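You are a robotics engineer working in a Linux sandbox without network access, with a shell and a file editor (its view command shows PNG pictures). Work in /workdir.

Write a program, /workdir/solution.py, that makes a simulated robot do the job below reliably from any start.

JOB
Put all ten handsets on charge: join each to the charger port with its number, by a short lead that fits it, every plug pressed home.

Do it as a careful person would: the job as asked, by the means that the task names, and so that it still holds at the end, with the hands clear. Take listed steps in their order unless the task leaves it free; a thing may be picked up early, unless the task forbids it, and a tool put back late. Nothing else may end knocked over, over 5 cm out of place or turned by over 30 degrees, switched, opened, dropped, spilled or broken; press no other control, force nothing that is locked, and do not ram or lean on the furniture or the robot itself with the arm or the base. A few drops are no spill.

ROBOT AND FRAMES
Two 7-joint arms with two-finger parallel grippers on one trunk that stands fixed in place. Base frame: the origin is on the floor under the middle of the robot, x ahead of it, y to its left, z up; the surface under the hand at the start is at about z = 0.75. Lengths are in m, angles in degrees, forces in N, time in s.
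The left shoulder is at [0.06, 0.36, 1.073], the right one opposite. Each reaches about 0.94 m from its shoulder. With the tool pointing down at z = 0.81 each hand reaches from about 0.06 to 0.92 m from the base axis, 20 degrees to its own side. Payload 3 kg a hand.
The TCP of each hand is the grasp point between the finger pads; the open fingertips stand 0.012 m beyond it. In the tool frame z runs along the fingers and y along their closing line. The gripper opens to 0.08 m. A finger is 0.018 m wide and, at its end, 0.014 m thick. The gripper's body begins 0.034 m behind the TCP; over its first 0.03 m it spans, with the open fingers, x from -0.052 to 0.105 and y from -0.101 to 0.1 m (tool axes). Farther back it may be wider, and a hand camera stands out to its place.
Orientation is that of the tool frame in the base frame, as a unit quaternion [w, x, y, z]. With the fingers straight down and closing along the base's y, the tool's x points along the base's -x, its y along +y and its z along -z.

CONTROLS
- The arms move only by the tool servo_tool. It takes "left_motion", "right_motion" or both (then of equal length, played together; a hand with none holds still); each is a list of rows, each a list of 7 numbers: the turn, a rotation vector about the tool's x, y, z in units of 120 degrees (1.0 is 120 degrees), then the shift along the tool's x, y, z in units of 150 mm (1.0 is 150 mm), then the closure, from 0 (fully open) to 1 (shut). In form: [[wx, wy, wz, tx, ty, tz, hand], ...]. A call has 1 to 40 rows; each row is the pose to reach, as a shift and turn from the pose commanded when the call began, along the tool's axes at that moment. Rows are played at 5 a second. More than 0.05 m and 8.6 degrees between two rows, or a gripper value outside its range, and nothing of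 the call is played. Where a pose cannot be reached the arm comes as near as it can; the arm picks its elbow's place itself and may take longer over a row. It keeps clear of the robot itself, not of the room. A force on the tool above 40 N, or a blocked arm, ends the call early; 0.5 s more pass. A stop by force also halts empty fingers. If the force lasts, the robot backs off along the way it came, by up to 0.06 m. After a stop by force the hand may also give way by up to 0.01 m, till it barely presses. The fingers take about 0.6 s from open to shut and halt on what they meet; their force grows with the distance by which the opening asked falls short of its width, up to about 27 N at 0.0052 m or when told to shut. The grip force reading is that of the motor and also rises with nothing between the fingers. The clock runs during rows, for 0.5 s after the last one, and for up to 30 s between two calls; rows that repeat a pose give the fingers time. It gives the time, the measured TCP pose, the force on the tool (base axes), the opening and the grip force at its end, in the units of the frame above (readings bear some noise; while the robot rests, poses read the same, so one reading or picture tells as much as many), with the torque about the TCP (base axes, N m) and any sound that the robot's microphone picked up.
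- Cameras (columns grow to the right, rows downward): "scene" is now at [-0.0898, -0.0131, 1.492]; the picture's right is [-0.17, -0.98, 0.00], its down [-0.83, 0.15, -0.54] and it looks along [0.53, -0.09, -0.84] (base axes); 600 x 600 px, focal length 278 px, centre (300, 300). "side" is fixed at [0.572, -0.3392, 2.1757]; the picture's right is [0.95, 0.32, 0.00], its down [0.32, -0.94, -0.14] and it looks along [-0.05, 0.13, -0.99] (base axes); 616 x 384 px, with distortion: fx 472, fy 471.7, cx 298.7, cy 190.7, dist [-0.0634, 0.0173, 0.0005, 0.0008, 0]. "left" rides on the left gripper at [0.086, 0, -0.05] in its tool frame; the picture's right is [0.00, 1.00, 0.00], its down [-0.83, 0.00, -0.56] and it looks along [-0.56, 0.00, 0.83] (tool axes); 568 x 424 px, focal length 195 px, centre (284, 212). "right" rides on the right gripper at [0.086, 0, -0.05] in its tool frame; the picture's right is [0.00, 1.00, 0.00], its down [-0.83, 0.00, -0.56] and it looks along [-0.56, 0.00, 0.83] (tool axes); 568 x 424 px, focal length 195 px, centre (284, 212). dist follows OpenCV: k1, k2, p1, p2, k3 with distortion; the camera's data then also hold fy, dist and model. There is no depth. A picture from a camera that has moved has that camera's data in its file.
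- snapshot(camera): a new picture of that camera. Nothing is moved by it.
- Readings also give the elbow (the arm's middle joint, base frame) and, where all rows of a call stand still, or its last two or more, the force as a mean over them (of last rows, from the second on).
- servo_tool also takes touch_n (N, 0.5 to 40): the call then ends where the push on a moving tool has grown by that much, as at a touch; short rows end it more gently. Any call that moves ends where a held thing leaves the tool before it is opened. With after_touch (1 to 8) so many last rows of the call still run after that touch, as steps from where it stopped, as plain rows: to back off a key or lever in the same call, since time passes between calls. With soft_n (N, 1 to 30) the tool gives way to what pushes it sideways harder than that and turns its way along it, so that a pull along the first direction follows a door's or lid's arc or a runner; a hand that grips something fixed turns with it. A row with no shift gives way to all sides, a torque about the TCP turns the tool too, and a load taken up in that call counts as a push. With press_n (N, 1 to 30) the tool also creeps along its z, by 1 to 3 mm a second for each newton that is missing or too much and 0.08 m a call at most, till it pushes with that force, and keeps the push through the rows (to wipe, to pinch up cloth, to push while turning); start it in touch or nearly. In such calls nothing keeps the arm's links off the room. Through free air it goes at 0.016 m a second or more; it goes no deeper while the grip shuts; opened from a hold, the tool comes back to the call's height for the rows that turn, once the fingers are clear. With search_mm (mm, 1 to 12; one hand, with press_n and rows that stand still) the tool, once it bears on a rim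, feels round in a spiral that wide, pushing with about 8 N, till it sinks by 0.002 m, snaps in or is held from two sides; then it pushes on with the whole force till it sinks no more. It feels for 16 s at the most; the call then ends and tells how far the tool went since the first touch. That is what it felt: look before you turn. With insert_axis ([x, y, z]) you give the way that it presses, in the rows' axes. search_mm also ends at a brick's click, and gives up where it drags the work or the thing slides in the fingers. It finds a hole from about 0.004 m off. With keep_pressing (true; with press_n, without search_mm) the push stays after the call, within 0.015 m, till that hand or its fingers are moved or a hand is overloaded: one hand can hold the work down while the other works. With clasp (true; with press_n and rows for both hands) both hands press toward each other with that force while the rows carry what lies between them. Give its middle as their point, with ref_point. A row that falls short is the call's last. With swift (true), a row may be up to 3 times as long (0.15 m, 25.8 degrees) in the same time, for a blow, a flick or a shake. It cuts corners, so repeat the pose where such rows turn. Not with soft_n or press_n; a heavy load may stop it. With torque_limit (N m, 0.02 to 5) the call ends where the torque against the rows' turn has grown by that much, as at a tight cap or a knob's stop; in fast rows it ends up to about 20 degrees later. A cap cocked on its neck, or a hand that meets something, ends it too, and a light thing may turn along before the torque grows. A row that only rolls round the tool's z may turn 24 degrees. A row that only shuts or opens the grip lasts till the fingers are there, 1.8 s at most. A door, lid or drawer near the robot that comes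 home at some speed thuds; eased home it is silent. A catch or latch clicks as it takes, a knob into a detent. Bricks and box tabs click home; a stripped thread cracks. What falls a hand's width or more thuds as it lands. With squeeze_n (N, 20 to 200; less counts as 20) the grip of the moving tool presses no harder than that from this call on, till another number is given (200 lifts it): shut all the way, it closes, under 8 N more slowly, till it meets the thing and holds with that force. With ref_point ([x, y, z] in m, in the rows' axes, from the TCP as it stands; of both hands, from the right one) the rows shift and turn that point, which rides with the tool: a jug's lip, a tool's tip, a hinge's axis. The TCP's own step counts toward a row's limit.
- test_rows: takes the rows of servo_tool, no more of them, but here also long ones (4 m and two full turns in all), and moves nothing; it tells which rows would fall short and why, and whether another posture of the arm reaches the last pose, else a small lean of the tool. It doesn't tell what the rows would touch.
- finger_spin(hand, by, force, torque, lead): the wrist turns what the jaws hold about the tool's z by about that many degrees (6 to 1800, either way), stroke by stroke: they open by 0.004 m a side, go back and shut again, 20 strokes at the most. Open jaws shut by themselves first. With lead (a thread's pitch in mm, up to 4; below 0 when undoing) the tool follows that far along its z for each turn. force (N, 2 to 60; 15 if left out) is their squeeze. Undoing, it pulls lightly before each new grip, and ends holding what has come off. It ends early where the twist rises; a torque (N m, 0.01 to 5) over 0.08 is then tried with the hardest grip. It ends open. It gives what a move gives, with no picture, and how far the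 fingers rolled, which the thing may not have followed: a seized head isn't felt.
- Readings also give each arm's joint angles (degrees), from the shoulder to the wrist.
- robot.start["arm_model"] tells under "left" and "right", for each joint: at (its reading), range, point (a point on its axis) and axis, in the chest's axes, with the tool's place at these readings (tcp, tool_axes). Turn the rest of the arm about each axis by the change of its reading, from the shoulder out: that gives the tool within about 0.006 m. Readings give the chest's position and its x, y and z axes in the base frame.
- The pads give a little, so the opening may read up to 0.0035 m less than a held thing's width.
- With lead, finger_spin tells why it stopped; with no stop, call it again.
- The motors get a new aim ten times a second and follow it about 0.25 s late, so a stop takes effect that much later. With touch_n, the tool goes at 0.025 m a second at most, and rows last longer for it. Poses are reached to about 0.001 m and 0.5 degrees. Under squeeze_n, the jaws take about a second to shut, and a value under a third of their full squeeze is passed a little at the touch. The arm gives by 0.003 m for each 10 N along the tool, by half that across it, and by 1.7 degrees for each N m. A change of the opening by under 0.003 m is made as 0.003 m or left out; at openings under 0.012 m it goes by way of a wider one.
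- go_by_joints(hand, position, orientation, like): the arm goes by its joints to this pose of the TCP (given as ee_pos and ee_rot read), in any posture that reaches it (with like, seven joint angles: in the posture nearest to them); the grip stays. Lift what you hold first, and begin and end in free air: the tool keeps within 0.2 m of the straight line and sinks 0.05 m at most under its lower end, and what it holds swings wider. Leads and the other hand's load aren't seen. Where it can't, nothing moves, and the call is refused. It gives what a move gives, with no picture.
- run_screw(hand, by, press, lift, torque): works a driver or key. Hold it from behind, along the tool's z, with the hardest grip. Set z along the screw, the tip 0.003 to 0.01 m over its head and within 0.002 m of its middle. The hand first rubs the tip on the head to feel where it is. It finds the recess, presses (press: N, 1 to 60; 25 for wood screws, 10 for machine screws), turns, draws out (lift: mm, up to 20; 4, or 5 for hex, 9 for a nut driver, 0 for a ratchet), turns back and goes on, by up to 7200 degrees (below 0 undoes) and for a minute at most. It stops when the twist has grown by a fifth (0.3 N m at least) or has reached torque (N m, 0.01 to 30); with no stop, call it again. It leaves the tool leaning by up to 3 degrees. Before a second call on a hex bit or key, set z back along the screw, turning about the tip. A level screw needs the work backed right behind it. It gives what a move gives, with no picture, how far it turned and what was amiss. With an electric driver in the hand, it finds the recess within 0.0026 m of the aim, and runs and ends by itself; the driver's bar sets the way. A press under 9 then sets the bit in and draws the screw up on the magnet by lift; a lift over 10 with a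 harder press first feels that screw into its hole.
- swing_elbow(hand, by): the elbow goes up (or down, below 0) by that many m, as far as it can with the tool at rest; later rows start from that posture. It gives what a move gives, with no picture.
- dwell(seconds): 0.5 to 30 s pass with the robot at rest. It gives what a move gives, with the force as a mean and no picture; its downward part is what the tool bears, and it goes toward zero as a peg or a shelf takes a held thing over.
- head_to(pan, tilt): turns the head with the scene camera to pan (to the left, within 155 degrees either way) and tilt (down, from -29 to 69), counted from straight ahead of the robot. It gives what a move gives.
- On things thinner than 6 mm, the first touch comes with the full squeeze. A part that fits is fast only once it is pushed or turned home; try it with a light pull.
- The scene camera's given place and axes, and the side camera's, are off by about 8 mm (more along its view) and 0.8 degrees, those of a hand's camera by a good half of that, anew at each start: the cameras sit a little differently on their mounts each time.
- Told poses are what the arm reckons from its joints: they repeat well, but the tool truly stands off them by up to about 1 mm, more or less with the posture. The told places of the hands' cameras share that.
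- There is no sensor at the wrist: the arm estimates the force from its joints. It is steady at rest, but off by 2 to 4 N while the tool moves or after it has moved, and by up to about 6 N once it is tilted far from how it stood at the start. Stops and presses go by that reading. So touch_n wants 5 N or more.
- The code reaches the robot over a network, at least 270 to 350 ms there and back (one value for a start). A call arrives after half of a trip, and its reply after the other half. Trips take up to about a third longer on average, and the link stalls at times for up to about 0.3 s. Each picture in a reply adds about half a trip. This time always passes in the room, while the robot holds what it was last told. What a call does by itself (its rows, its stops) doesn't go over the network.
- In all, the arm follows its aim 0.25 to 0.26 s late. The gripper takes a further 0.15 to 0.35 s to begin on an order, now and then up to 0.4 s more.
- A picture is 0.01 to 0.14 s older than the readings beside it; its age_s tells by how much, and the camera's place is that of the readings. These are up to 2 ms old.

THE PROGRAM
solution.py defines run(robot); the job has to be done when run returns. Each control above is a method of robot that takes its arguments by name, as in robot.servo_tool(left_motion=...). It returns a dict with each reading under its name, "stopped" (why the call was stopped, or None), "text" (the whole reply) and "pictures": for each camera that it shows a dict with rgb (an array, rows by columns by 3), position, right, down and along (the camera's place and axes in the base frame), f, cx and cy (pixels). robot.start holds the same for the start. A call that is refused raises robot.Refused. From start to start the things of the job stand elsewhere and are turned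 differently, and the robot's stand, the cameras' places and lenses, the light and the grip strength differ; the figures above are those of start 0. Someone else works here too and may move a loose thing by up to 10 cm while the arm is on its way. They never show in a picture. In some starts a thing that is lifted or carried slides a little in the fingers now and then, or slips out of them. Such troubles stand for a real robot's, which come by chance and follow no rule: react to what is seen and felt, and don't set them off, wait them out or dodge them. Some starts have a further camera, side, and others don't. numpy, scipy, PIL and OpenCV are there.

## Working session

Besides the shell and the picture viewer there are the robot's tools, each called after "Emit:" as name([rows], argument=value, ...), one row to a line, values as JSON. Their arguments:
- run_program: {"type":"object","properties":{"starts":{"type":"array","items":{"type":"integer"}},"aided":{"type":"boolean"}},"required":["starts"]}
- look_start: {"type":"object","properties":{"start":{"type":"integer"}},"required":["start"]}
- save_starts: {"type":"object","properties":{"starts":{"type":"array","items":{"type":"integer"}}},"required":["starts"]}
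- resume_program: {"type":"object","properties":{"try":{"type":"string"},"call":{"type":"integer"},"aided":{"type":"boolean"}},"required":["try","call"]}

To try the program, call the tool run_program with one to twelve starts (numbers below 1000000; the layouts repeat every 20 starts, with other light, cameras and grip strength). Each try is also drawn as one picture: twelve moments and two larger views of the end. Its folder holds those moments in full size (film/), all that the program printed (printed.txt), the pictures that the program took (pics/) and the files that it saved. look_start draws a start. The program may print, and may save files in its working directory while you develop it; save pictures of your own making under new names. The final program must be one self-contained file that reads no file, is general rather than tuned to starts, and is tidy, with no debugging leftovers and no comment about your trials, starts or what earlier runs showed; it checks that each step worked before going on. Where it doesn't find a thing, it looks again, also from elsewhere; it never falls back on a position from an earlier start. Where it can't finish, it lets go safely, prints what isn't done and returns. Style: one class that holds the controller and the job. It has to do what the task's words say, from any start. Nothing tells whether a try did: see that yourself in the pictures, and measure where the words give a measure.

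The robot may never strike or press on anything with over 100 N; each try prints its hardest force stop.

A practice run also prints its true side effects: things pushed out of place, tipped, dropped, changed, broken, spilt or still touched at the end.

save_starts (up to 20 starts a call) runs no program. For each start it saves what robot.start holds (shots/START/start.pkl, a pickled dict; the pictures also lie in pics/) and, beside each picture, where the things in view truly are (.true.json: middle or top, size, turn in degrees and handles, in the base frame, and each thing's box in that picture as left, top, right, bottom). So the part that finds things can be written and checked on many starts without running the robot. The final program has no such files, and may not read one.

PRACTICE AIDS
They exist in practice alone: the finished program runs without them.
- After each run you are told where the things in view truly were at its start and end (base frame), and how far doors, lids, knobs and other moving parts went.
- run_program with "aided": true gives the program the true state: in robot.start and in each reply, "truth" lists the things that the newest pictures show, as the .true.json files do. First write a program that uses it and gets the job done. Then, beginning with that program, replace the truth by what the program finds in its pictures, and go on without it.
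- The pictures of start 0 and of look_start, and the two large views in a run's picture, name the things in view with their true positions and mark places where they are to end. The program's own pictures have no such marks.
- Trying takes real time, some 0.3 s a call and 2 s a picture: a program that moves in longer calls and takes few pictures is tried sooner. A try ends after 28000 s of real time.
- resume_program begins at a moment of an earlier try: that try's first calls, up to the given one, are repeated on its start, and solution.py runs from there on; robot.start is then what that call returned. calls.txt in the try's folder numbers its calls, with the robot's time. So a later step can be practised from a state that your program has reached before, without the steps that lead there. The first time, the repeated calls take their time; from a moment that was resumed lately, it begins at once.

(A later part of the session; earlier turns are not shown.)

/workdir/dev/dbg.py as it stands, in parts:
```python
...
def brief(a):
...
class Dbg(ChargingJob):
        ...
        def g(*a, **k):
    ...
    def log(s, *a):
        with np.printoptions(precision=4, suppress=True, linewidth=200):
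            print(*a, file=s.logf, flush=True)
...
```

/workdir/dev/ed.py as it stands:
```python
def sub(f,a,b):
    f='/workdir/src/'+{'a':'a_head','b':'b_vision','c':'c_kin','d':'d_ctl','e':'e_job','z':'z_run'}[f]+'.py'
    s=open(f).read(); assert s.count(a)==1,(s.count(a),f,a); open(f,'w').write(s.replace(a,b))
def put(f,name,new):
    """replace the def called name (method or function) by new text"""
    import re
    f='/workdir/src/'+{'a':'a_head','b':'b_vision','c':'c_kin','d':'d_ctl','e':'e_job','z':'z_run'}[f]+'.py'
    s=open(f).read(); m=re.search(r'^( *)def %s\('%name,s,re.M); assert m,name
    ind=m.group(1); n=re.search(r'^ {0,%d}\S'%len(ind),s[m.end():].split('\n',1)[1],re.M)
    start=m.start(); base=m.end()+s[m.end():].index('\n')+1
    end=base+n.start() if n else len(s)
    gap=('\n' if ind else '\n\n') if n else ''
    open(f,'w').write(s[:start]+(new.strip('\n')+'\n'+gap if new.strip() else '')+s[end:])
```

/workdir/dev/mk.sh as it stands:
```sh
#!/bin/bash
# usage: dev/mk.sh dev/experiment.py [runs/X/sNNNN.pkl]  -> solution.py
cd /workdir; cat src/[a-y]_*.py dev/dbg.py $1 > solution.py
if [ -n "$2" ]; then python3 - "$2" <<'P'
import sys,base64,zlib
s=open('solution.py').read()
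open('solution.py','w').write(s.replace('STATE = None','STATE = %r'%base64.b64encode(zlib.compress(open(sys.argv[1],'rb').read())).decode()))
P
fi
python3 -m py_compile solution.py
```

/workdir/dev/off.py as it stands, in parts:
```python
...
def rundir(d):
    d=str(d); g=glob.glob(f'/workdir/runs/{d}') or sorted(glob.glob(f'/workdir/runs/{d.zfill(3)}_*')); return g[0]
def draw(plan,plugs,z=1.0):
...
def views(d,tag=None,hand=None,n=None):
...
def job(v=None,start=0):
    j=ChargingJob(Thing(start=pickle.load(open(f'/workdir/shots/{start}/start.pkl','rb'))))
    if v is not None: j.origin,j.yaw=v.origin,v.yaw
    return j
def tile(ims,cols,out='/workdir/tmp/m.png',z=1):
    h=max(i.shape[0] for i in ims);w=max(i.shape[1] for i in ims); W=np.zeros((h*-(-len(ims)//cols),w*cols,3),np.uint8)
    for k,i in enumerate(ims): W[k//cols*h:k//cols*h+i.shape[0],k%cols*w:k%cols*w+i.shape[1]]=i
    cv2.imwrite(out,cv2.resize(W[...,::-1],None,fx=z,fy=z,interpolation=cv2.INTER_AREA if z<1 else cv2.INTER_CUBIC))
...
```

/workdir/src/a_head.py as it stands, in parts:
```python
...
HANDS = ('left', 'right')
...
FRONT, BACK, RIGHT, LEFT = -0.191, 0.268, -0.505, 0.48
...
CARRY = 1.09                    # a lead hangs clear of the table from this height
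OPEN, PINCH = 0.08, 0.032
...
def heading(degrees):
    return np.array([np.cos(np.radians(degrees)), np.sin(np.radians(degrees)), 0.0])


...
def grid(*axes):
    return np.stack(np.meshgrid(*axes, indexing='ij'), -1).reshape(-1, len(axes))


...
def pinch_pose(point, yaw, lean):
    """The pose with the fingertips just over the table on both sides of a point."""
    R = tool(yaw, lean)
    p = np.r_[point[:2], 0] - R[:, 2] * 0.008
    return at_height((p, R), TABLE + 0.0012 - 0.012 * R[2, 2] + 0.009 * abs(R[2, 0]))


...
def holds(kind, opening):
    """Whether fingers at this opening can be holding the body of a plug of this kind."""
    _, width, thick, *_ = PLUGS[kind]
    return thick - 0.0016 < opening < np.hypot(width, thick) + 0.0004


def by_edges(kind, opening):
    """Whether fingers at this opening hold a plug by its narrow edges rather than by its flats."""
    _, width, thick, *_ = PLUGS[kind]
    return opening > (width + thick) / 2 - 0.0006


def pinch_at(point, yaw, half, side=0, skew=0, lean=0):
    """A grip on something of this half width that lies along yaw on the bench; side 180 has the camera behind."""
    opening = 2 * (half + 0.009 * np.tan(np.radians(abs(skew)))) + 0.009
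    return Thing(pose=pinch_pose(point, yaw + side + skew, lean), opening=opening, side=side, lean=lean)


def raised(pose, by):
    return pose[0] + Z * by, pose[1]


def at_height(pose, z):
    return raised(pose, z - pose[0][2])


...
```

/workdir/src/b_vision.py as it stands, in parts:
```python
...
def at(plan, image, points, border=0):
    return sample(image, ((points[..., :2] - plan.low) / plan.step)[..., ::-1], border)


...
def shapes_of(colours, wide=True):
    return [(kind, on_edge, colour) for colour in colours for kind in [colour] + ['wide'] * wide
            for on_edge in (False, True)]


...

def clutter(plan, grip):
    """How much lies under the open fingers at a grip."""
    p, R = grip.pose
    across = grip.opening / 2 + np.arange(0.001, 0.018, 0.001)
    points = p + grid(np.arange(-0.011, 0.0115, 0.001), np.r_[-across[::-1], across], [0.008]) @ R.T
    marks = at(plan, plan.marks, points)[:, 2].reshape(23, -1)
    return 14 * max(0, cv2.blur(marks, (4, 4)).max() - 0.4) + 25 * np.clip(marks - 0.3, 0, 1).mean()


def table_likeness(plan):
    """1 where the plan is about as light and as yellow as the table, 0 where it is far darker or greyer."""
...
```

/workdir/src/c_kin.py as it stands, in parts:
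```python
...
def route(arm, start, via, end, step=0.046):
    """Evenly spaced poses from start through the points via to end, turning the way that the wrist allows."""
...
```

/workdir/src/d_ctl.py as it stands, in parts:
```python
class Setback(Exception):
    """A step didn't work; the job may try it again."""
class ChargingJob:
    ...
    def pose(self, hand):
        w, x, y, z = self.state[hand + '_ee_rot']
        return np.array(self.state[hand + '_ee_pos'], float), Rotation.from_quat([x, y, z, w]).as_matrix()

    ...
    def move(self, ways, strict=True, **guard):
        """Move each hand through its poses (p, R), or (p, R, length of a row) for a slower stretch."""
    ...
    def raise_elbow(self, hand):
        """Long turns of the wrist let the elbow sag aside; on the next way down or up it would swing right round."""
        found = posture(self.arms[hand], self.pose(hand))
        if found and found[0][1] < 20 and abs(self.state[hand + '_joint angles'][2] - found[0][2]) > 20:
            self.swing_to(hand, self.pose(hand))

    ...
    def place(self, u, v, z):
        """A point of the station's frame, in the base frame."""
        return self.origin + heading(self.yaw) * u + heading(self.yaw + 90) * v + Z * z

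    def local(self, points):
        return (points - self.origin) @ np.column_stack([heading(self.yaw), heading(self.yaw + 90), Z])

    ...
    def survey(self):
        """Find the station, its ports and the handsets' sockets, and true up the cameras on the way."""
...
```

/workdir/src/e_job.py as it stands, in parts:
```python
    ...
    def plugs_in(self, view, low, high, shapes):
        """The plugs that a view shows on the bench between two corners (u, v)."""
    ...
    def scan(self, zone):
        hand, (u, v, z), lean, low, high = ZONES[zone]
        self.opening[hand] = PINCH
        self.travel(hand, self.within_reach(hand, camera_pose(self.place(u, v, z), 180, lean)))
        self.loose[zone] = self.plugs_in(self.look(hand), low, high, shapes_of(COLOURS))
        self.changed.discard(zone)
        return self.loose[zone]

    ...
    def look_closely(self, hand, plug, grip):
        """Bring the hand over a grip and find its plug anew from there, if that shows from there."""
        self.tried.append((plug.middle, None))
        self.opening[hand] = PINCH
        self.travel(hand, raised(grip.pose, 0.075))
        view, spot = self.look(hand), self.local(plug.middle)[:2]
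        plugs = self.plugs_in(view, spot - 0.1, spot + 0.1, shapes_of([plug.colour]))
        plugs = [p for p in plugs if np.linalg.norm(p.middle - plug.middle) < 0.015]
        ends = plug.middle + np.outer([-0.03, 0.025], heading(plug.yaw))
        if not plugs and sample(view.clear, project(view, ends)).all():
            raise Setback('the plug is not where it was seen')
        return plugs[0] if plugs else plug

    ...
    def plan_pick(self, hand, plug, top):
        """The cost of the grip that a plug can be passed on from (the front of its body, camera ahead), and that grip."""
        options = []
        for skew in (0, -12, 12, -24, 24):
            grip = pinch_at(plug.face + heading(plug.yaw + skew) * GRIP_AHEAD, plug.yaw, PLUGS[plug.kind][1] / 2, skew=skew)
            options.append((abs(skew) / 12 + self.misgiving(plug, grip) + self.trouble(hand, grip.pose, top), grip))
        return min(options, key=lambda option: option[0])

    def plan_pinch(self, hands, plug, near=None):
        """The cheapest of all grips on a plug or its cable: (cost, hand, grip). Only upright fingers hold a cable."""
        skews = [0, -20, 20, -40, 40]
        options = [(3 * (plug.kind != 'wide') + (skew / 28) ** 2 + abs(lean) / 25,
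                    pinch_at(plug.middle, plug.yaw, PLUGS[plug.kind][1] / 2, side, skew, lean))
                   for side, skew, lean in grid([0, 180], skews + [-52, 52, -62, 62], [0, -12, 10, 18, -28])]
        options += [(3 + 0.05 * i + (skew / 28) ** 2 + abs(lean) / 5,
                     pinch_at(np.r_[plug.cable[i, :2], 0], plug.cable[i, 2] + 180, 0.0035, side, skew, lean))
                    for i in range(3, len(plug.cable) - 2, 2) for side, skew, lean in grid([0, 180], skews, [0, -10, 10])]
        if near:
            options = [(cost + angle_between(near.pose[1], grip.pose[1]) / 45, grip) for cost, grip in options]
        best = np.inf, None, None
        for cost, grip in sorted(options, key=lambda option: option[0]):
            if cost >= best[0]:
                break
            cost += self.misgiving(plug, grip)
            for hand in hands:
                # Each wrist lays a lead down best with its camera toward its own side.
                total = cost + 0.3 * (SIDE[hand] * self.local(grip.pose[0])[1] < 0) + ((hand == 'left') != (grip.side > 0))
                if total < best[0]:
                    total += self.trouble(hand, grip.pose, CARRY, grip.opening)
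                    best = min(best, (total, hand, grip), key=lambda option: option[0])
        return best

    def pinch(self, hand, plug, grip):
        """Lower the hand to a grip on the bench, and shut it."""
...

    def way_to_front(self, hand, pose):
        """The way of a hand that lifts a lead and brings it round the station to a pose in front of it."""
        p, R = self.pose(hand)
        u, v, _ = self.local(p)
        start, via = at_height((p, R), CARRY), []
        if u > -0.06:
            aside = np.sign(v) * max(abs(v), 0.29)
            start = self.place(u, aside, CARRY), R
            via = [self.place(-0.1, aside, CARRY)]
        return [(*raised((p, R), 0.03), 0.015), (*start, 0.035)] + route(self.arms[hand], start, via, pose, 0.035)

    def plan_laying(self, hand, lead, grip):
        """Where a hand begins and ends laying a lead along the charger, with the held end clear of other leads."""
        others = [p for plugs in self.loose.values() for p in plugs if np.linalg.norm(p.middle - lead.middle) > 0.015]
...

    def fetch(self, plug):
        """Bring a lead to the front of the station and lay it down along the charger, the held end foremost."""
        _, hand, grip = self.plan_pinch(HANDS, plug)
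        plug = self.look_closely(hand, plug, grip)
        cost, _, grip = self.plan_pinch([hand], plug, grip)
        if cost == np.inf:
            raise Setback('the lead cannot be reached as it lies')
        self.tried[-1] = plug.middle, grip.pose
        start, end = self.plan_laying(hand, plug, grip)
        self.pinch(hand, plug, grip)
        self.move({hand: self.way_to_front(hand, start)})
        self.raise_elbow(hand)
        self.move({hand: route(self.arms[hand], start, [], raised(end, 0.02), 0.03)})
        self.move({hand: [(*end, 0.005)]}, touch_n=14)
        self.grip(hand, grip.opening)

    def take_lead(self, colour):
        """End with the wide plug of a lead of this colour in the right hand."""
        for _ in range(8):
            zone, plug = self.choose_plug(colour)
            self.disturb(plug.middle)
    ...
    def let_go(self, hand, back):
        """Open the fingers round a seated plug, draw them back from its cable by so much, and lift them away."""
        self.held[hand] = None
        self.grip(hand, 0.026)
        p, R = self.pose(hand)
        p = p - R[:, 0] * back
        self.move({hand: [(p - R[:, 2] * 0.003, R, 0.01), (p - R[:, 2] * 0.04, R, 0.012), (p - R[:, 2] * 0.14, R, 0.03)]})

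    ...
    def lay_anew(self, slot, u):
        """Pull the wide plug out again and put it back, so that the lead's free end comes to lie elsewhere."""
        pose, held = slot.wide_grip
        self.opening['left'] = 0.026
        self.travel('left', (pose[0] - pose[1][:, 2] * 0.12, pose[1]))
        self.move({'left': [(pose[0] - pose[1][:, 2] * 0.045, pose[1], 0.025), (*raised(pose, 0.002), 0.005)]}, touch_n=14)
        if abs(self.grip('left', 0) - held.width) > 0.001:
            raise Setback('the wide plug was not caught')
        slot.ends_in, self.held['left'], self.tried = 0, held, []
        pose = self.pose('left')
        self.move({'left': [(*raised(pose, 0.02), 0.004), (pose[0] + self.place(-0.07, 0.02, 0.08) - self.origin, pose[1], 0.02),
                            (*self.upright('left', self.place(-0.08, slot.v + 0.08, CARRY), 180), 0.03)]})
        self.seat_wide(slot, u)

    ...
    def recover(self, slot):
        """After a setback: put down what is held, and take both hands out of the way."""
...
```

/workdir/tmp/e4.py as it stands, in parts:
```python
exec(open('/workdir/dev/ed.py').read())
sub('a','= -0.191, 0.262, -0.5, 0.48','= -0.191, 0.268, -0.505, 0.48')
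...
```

```bash
cd /workdir; cat > tmp/w2.py <<'E'
exec(open('/workdir/dev/off.py').read())
ims=[]
for r in sys.argv[1:]:
  s=int(r.split('start')[1])%20
  for v in views(r,'find_free_end'):
    S=sorted(g for g in glob.glob(rundir(r)+'/s*.pkl') if int(g[-8:-4])<=v.n)[-1]
    j=job(v,s); st=pickle.load(open(S,'rb')); j.slots=st['slots']; j.arms=st['arms']
    slot=[x for x in j.slots if x.ends_in==1][-1 if 0 else 0]
    P=j.plugs_in(v,(FRONT, slot.v - 0.25), (0.05, slot.v + 0.3),shapes_of([slot.colour], wide=False))
    for p in P:
        if (p.face - slot.port) @ heading(p.yaw) <0 or not len(p.cable): continue
        c=j.local(np.c_[p.cable[:,:2],0*p.cable[:,0]])[:,:2]-[0,slot.v]
        print(r[2:],v.n,slot.number,p.colour[0],'%.2f'%p.score,len(c),(j.local(p.middle)[:2]-[0,slot.v]).round(3),int(p.yaw),'end',c[-1].round(3),int(p.cable[-1,2]%360),'near',np.linalg.norm(c,axis=1).min().round(3))
    if P: ims.append(draw(P[0].plan,P,0.62))
tile(ims[:24],4)
E
python3 tmp/w2.py 019_start3 019_start12 019_start5 018_start2 018_start7
```

```text
9_start3 89 9 b 0.84 44 [-0.109  0.075] 71 end [-0.028 -0.067] 21 near 0.073
9_start3 150 10 w 0.81 45 [-0.102  0.085] 95 end [-0.006 -0.067] 25 near 0.068
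9_start3 232 7 b 0.87 31 [-0.101  0.064] 111 end [-0.063 -0.101] 296 near 0.075
9_start3 309 8 w 0.85 44 [-0.093  0.148] 88 end [-0.028 -0.004] 33 near 0.028
9_start3 309 8 w 0.71 11 [-0.062 -0.229] 279 end [-0.068 -0.165] 44 near 0.178
9_start3 309 8 w 0.70 10 [-0.022 -0.226] 282 end [-0.037 -0.164] 102 near 0.168
9_start3 452 5 b 0.86 45 [-0.106  0.196] 127 end [-0.14   0.201] 57 near 0.152
9_start3 452 5 b 0.82 45 [-0.099  0.259] 52 end [-0.082  0.134] 62 near 0.151
9_start3 452 5 b 0.79 45 [-0.061  0.153] 116 end [-0.028 -0.079] 266 near 0.028
9_start3 468 5 b 0.82 45 [-0.098  0.257] 57 end [-0.068  0.145] 77 near 0.146
9_start3 468 5 b 0.73 22 [-0.056  0.171] 60 end [-0.101  0.059] 300 near 0.117
9_start3 468 5 b 0.73 30 [-0.102  0.198] 137 end [-0.1    0.059] 307 near 0.116
9_start3 482 5 b 0.82 45 [-0.098  0.257] 56 end [-0.067  0.145] 81 near 0.145
9_start3 482 5 b 0.74 30 [-0.102  0.198] 137 end [-0.101  0.059] 302 near 0.117
9_start3 482 5 b 0.74 21 [-0.059  0.167] 57 end [-0.101  0.059] 297 near 0.117
9_start3 496 5 b 0.82 45 [-0.098  0.257] 57 end [-0.068  0.145] 82 near 0.145
9_start3 496 5 b 0.74 21 [-0.059  0.167] 58 end [-0.1    0.059] 303 near 0.116
9_start3 496 5 b 0.73 45 [-0.105  0.2  ] 138 end [-0.13   0.196] 68 near 0.145
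9_start3 675 5 b 0.82 45 [-0.051  0.164] 51 end [-0.119  0.115] 176 near 0.102
9_start3 675 5 b 0.78 45 [-0.104  0.266] 64 end [-0.065  0.145] 44 near 0.152
9_start3 675 5 b 0.70 45 [-0.108  0.216] 135 end [-0.077  0.092] 110 near 0.102
9_start12 84 9 b 0.86 45 [-0.119  0.123] 94 end [-0.028  0.002] 4 near 0.028
9_start12 133 10 w 0.89 44 [-0.091  0.169] 90 end [-0.027 -0.002] 5 near 0.027
9_start12 211 7 b 0.84 40 [-0.108  0.089] 98 end [-0.028 -0.074] 23 near 0.079
9_start12 271 8 w 0.90 44 [-0.092  0.144] 87 end [-0.028 -0.007] 42 near 0.029
9_start12 345 5 b 0.76 31 [-0.099  0.058] 113 end [-0.049 -0.104] 293 near 0.068
9_start12 409 6 w 0.88 45 [-0.122  0.125] 81 end [-0.037 -0.027] 356 near 0.046
9_start12 751 4 w 0.91 40 [-0.093  0.066] 107 end [-0.029 -0.126] 342 near 0.073
9_start12 751 4 w 0.73 36 [-0.043  0.045] 85 end [-0.028 -0.126] 345 near 0.048
9_start5 85 9 b 0.78 26 [-0.12   0.117] 93 end [-0.117 -0.028] 298 near 0.115
9_start5 145 10 w 0.90 44 [-0.091  0.147] 82 end [-0.028 -0.006] 27 near 0.029
9_start5 145 10 w 0.85 45 [-0.108 -0.016] 114 end [-0.107 -0.1  ] 119 near 0.104
9_start5 145 10 w 0.61 45 [-0.145 -0.035] 114 end [-0.071 -0.082] 119 near 0.109
9_start5 228 7 b 0.87 31 [-0.102  0.066] 111 end [-0.066 -0.099] 291 near 0.076
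9_start5 287 8 w 0.82 44 [-0.095  0.147] 88 end [-0.027 -0.004] 43 near 0.028
9_start5 470 6 w 0.88 41 [-0.105  0.074] 105 end [-0.029 -0.074] 35 near 0.079
8_start2 70 9 b 0.85 31 [-0.1    0.063] 111 end [-0.062 -0.102] 301 near 0.074
8_start2 115 10 w 0.81 44 [-0.093  0.135] 85 end [-0.028 -0.009] 40 near 0.029
8_start2 115 10 w 0.70 16 [ 0.009 -0.176] 300 end [-0.037 -0.094] 140 near 0.101
8_start2 197 7 b 0.87 31 [-0.097  0.064] 109 end [-0.064 -0.102] 284 near 0.073
8_start2 249 8 w 0.81 40 [-0.108  0.087] 96 end [-0.029 -0.075] 36 near 0.08
8_start2 358 6 w 0.83 31 [-0.107  0.065] 111 end [-0.066 -0.095] 321 near 0.078
8_start7 109 10 w 0.85 44 [-0.088  0.157] 85 end [-0.026 -0.005] 10 near 0.027
```

View /workdir/tmp/m.png

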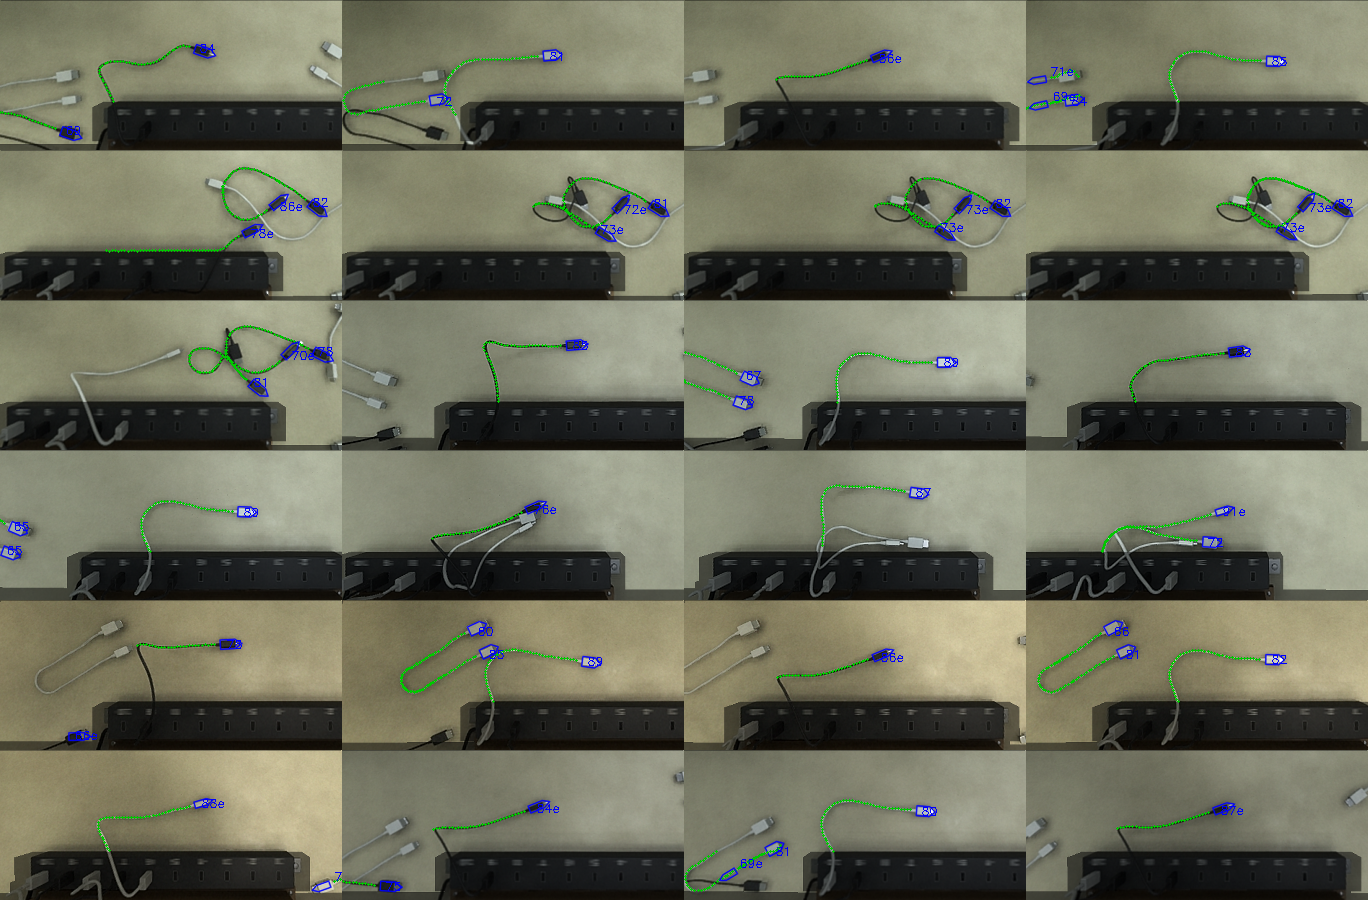

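```bash
cd /workdir; cp -r src tmp/src_c5; cat > tmp/p1.py <<'E'
exec(open('/workdir/dev/ed.py').read())
put('a','pinch_at','''
def pinch_at(point, yaw, half, side=0, skew=0, lean=0):
    """A grip on something of this half width that lies along yaw on the bench; side 180 has the camera behind."""
    askew = np.radians(abs(skew))
    reach = max(half + 0.0045, 0.0052 / np.cos(askew)) + 0.009 * np.tan(askew)
    return Thing(pose=pinch_pose(point, yaw + side + skew, lean), opening=min(2 * reach, OPEN), side=side, lean=lean,
                 across=heading(yaw + 90), half=half)
''')
put('b','clutter','''
def clutter(plan, grip):
    """How much lies under the open fingers at a grip, or between them beside what they are to take."""
    p, R = grip.pose
    across = np.arange(0.0005, grip.opening / 2 + 0.018, 0.001)
    offsets = grid(np.arange(-0.011, 0.0115, 0.001), np.r_[-across[::-1], across], [0.008])
    own = (abs(offsets[:, 1]) < grip.opening / 2 + 0.001) & (abs(offsets @ R.T @ grip.across) < grip.half + 0.005)
    marks = (at(plan, plan.marks, p + offsets @ R.T)[:, 2] * ~own).reshape(23, -1)
    return 14 * max(0, cv2.blur(marks, (4, 4)).max() - 0.4) + np.clip(marks - 0.3, 0, 1).sum() / 31
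''')
sub('e','''for side, skew, lean in grid([0, 180], skews, [0, -10, 10])]''','''
                    for side, skew, lean in grid([0, 180], skews + [-55, 55, -69, 69], [0, -10, 10])]''')
sub('e','''for i in range(3, len(plug.cable) - 2, 2) \n''','''for i in range(3, len(plug.cable) - 2, 2)\n''')
sub('e','spot - 0.1, spot + 0.1','spot - 0.16, spot + 0.16')
put('e','way_to_front','''
    def way_to_front(self, hand, pose):
        """The way of a hand that lifts a lead and brings it round the station to a pose in front of it."""
        p, R = self.pose(hand)
        u, v, z = self.local(p)
        start, via = at_height((p, R), CARRY), []
        if u > -0.06:
            aside = max(np.sign(v) * max(abs(v), 0.29), RIGHT + 0.14)
            start = self.place(min(u, BACK - 0.14), aside, CARRY), R
            via = [self.place(-0.1, aside, CARRY)]
        return [(*raised((p, R), 0.03), 0.015), (*at_height((p, R), max(z + 0.03, 0.99)), 0.035), (*start, 0.035),
                *route(self.arms[hand], start, via, pose, 0.035)]
''')
put('e','fetch','''
    def fetch(self, plug):
        """Bring a lead to the front of the station and lay it down along the charger, the held end foremost."""
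        cost, hand, grip = self.plan_pinch(HANDS, plug)
        seen = self.look_closely(hand, plug, grip)
        new_cost, _, new_grip = self.plan_pinch([hand], seen, grip)
        if new_cost < cost + 3 or np.linalg.norm(seen.middle - plug.middle) > 0.004:
            plug, grip = seen, new_grip
        if grip is None:
            raise Setback('the lead cannot be reached as it lies')
        self.tried[-1] = plug.middle, grip.pose
        start, end = self.plan_laying(hand, plug, grip)
        self.pinch(hand, plug, grip)
        self.move({hand: self.way_to_front(hand, start)})
        self.raise_elbow(hand)
        self.move({hand: route(self.arms[hand], start, [], raised(end, 0.02), 0.03)})
        with suppress(Setback):     # the lead may meet the bench early
            self.move({hand: [(*end, 0.005)]}, touch_n=14)
        self.grip(hand, 2 * grip.half + 0.012)
''')
sub('e','''        if abs(self.grip('left', 0) - held.width) > 0.001:
            raise Setback('the wide plug was not caught')
''','''        held.width = self.grip('left', 0)
        if not holds('wide', held.width) or by_edges('wide', held.width):
            slot.ends_in = int(held.width > 0.0004)
            self.let_go('left', 0)
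            raise Setback('the wide plug was not caught')
''')
E
python3 tmp/p1.py; sed -n '/def plan_pinch/,/if near/p' src/e_job.py
cat > dev/s2.py <<'E'
STATE = None
def run(robot):
    j = Dbg(robot)
    try:
        j.survey()
        for z in ('right back', 'right front', 'front', 'left front', 'left back'): j.scan(z)
        P = [p for z in ('left back', 'right back') for p in j.loose[z] if p.kind == 'wide' and j.local(p.middle)[0] > 0.15]
        P = [(j.plan_pinch(HANDS, p), p) for p in P]
        j.log('< COSTS', [(brief(p), round(c[0], 1)) for c, p in P])
        P = sorted([o for o in P if o[0][0] < np.inf], key=lambda o: -o[0][0])
        for (c, h, g), p in P[:1]:
            j.log('< GRIP', c, h, g.opening, g.half, g.side, g.lean)
            try:
                j.fetch(p)
            except Setback as e:
                j.recover(j.slots[0])
            j.log('< FRONT', brief(j.scan('front')))
            j.scan('left back' if j.local(p.middle)[1] > 0 else 'right back')
    except Exception:
        traceback.print_exc(limit=-2)
E
dev/mk.sh dev/s2.py; python3 tmp/v3.py 019_start5 019_start1 019_start12 2>&1 | sed 's/np.[a-z0-9]*//g'
```

```text
    def plan_pinch(self, hands, plug, near=None):
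        """The cheapest of all grips on a plug or its cable: (cost, hand, grip). Only upright fingers hold a cable."""
        skews = [0, -20, 20, -40, 40]
        options = [(3 * (plug.kind != 'wide') + (skew / 28) ** 2 + abs(lean) / 25,
                    pinch_at(plug.middle, plug.yaw, PLUGS[plug.kind][1] / 2, side, skew, lean))
                   for side, skew, lean in grid([0, 180], skews + [-52, 52, -62, 62], [0, -12, 10, 18, -28])]
        options += [(3 + 0.05 * i + (skew / 28) ** 2 + abs(lean) / 5,
                     pinch_at(np.r_[plug.cable[i, :2], 0], plug.cable[i, 2] + 180, 0.0035, side, skew, lean))
                    for i in range(3, len(plug.cable) - 2, 2)
                    for side, skew, lean in grid([0, 180], skews + [-55, 55, -69, 69], [0, -10, 10])]
        if near:
019_start5 left back <b wide 0.87 (0.6255,0.0261) 275 c45> [0.193 0.191] 5.9 left ((180), (0), (0.016), (0.1), (1.7), (0.12)) 0.3s
019_start5 left back <w wide 0.83 (0.6157,0.1070) 270 c45> [0.184 0.272] 9.2 left ((0), (0), (0.031), (0.3), (1.8), (0.13)) 1.4s
019_start5 right back <w wide 0.91 (0.5476,-0.4363) 102 c45> [ 0.118 -0.295] 3.8 right ((0), (0), (0.016), (0.0), 0.0, (0.11)) 0.4s
019_start5 right back <b wide 0.86 (0.6271,-0.3016) 86 c45> [ 0.194 -0.16 ] 5.8 right ((0), (0), (0.023), (0.0), (1.0), (0.15)) 0.6s
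019_start5 right back <w wide edge 0.84 (0.5879,-0.4253) 101 c45> [ 0.158 -0.284] 4.9 right ((0), (0), (0.059), (0.0), 0.0, (0.01)) 0.7s
019_start1 right back <b wide 0.74 (0.6296,-0.4137) 89 c45> [ 0.197 -0.273] 11.0 right ((0), (0), (0.076), (0.1), (1.1), (0.1)) 2.4s
019_start1 left back <w wide 0.94 (0.5906,0.0887) 289 c45> [0.155 0.253] 2.0 right ((0), (-28), (0.025), (0.0), (0.6), (0.01)) 0.3s
019_start1 left back <b wide 0.87 (0.6065,0.0279) 246 c32> [0.18  0.192] 11.7 right ((0), (10), (0.044), (0.0), (1.7), (0.11)) 1.2s
019_start12 left back <w wide 0.84 (0.7141,0.1336) 238 c30> [0.189 0.297] 3.1 right ((0), (18), (0.04), (0.0), 0.0, (0.01)) 0.3s
019_start12 right back <w wide 0.91 (0.6519,-0.4541) 55 c21> [ 0.113 -0.31 ] 2.6 right ((0), (-12), (0.04), (0.0), 0.0, (0.01)) 0.3s
019_start12 right back <b wide 0.80 (0.7173,-0.4319) 101 c45> [ 0.188 -0.29 ] 4.2 right ((0), (18), (0.048), (0.0), 0.0, (0.01)) 0.4s
```

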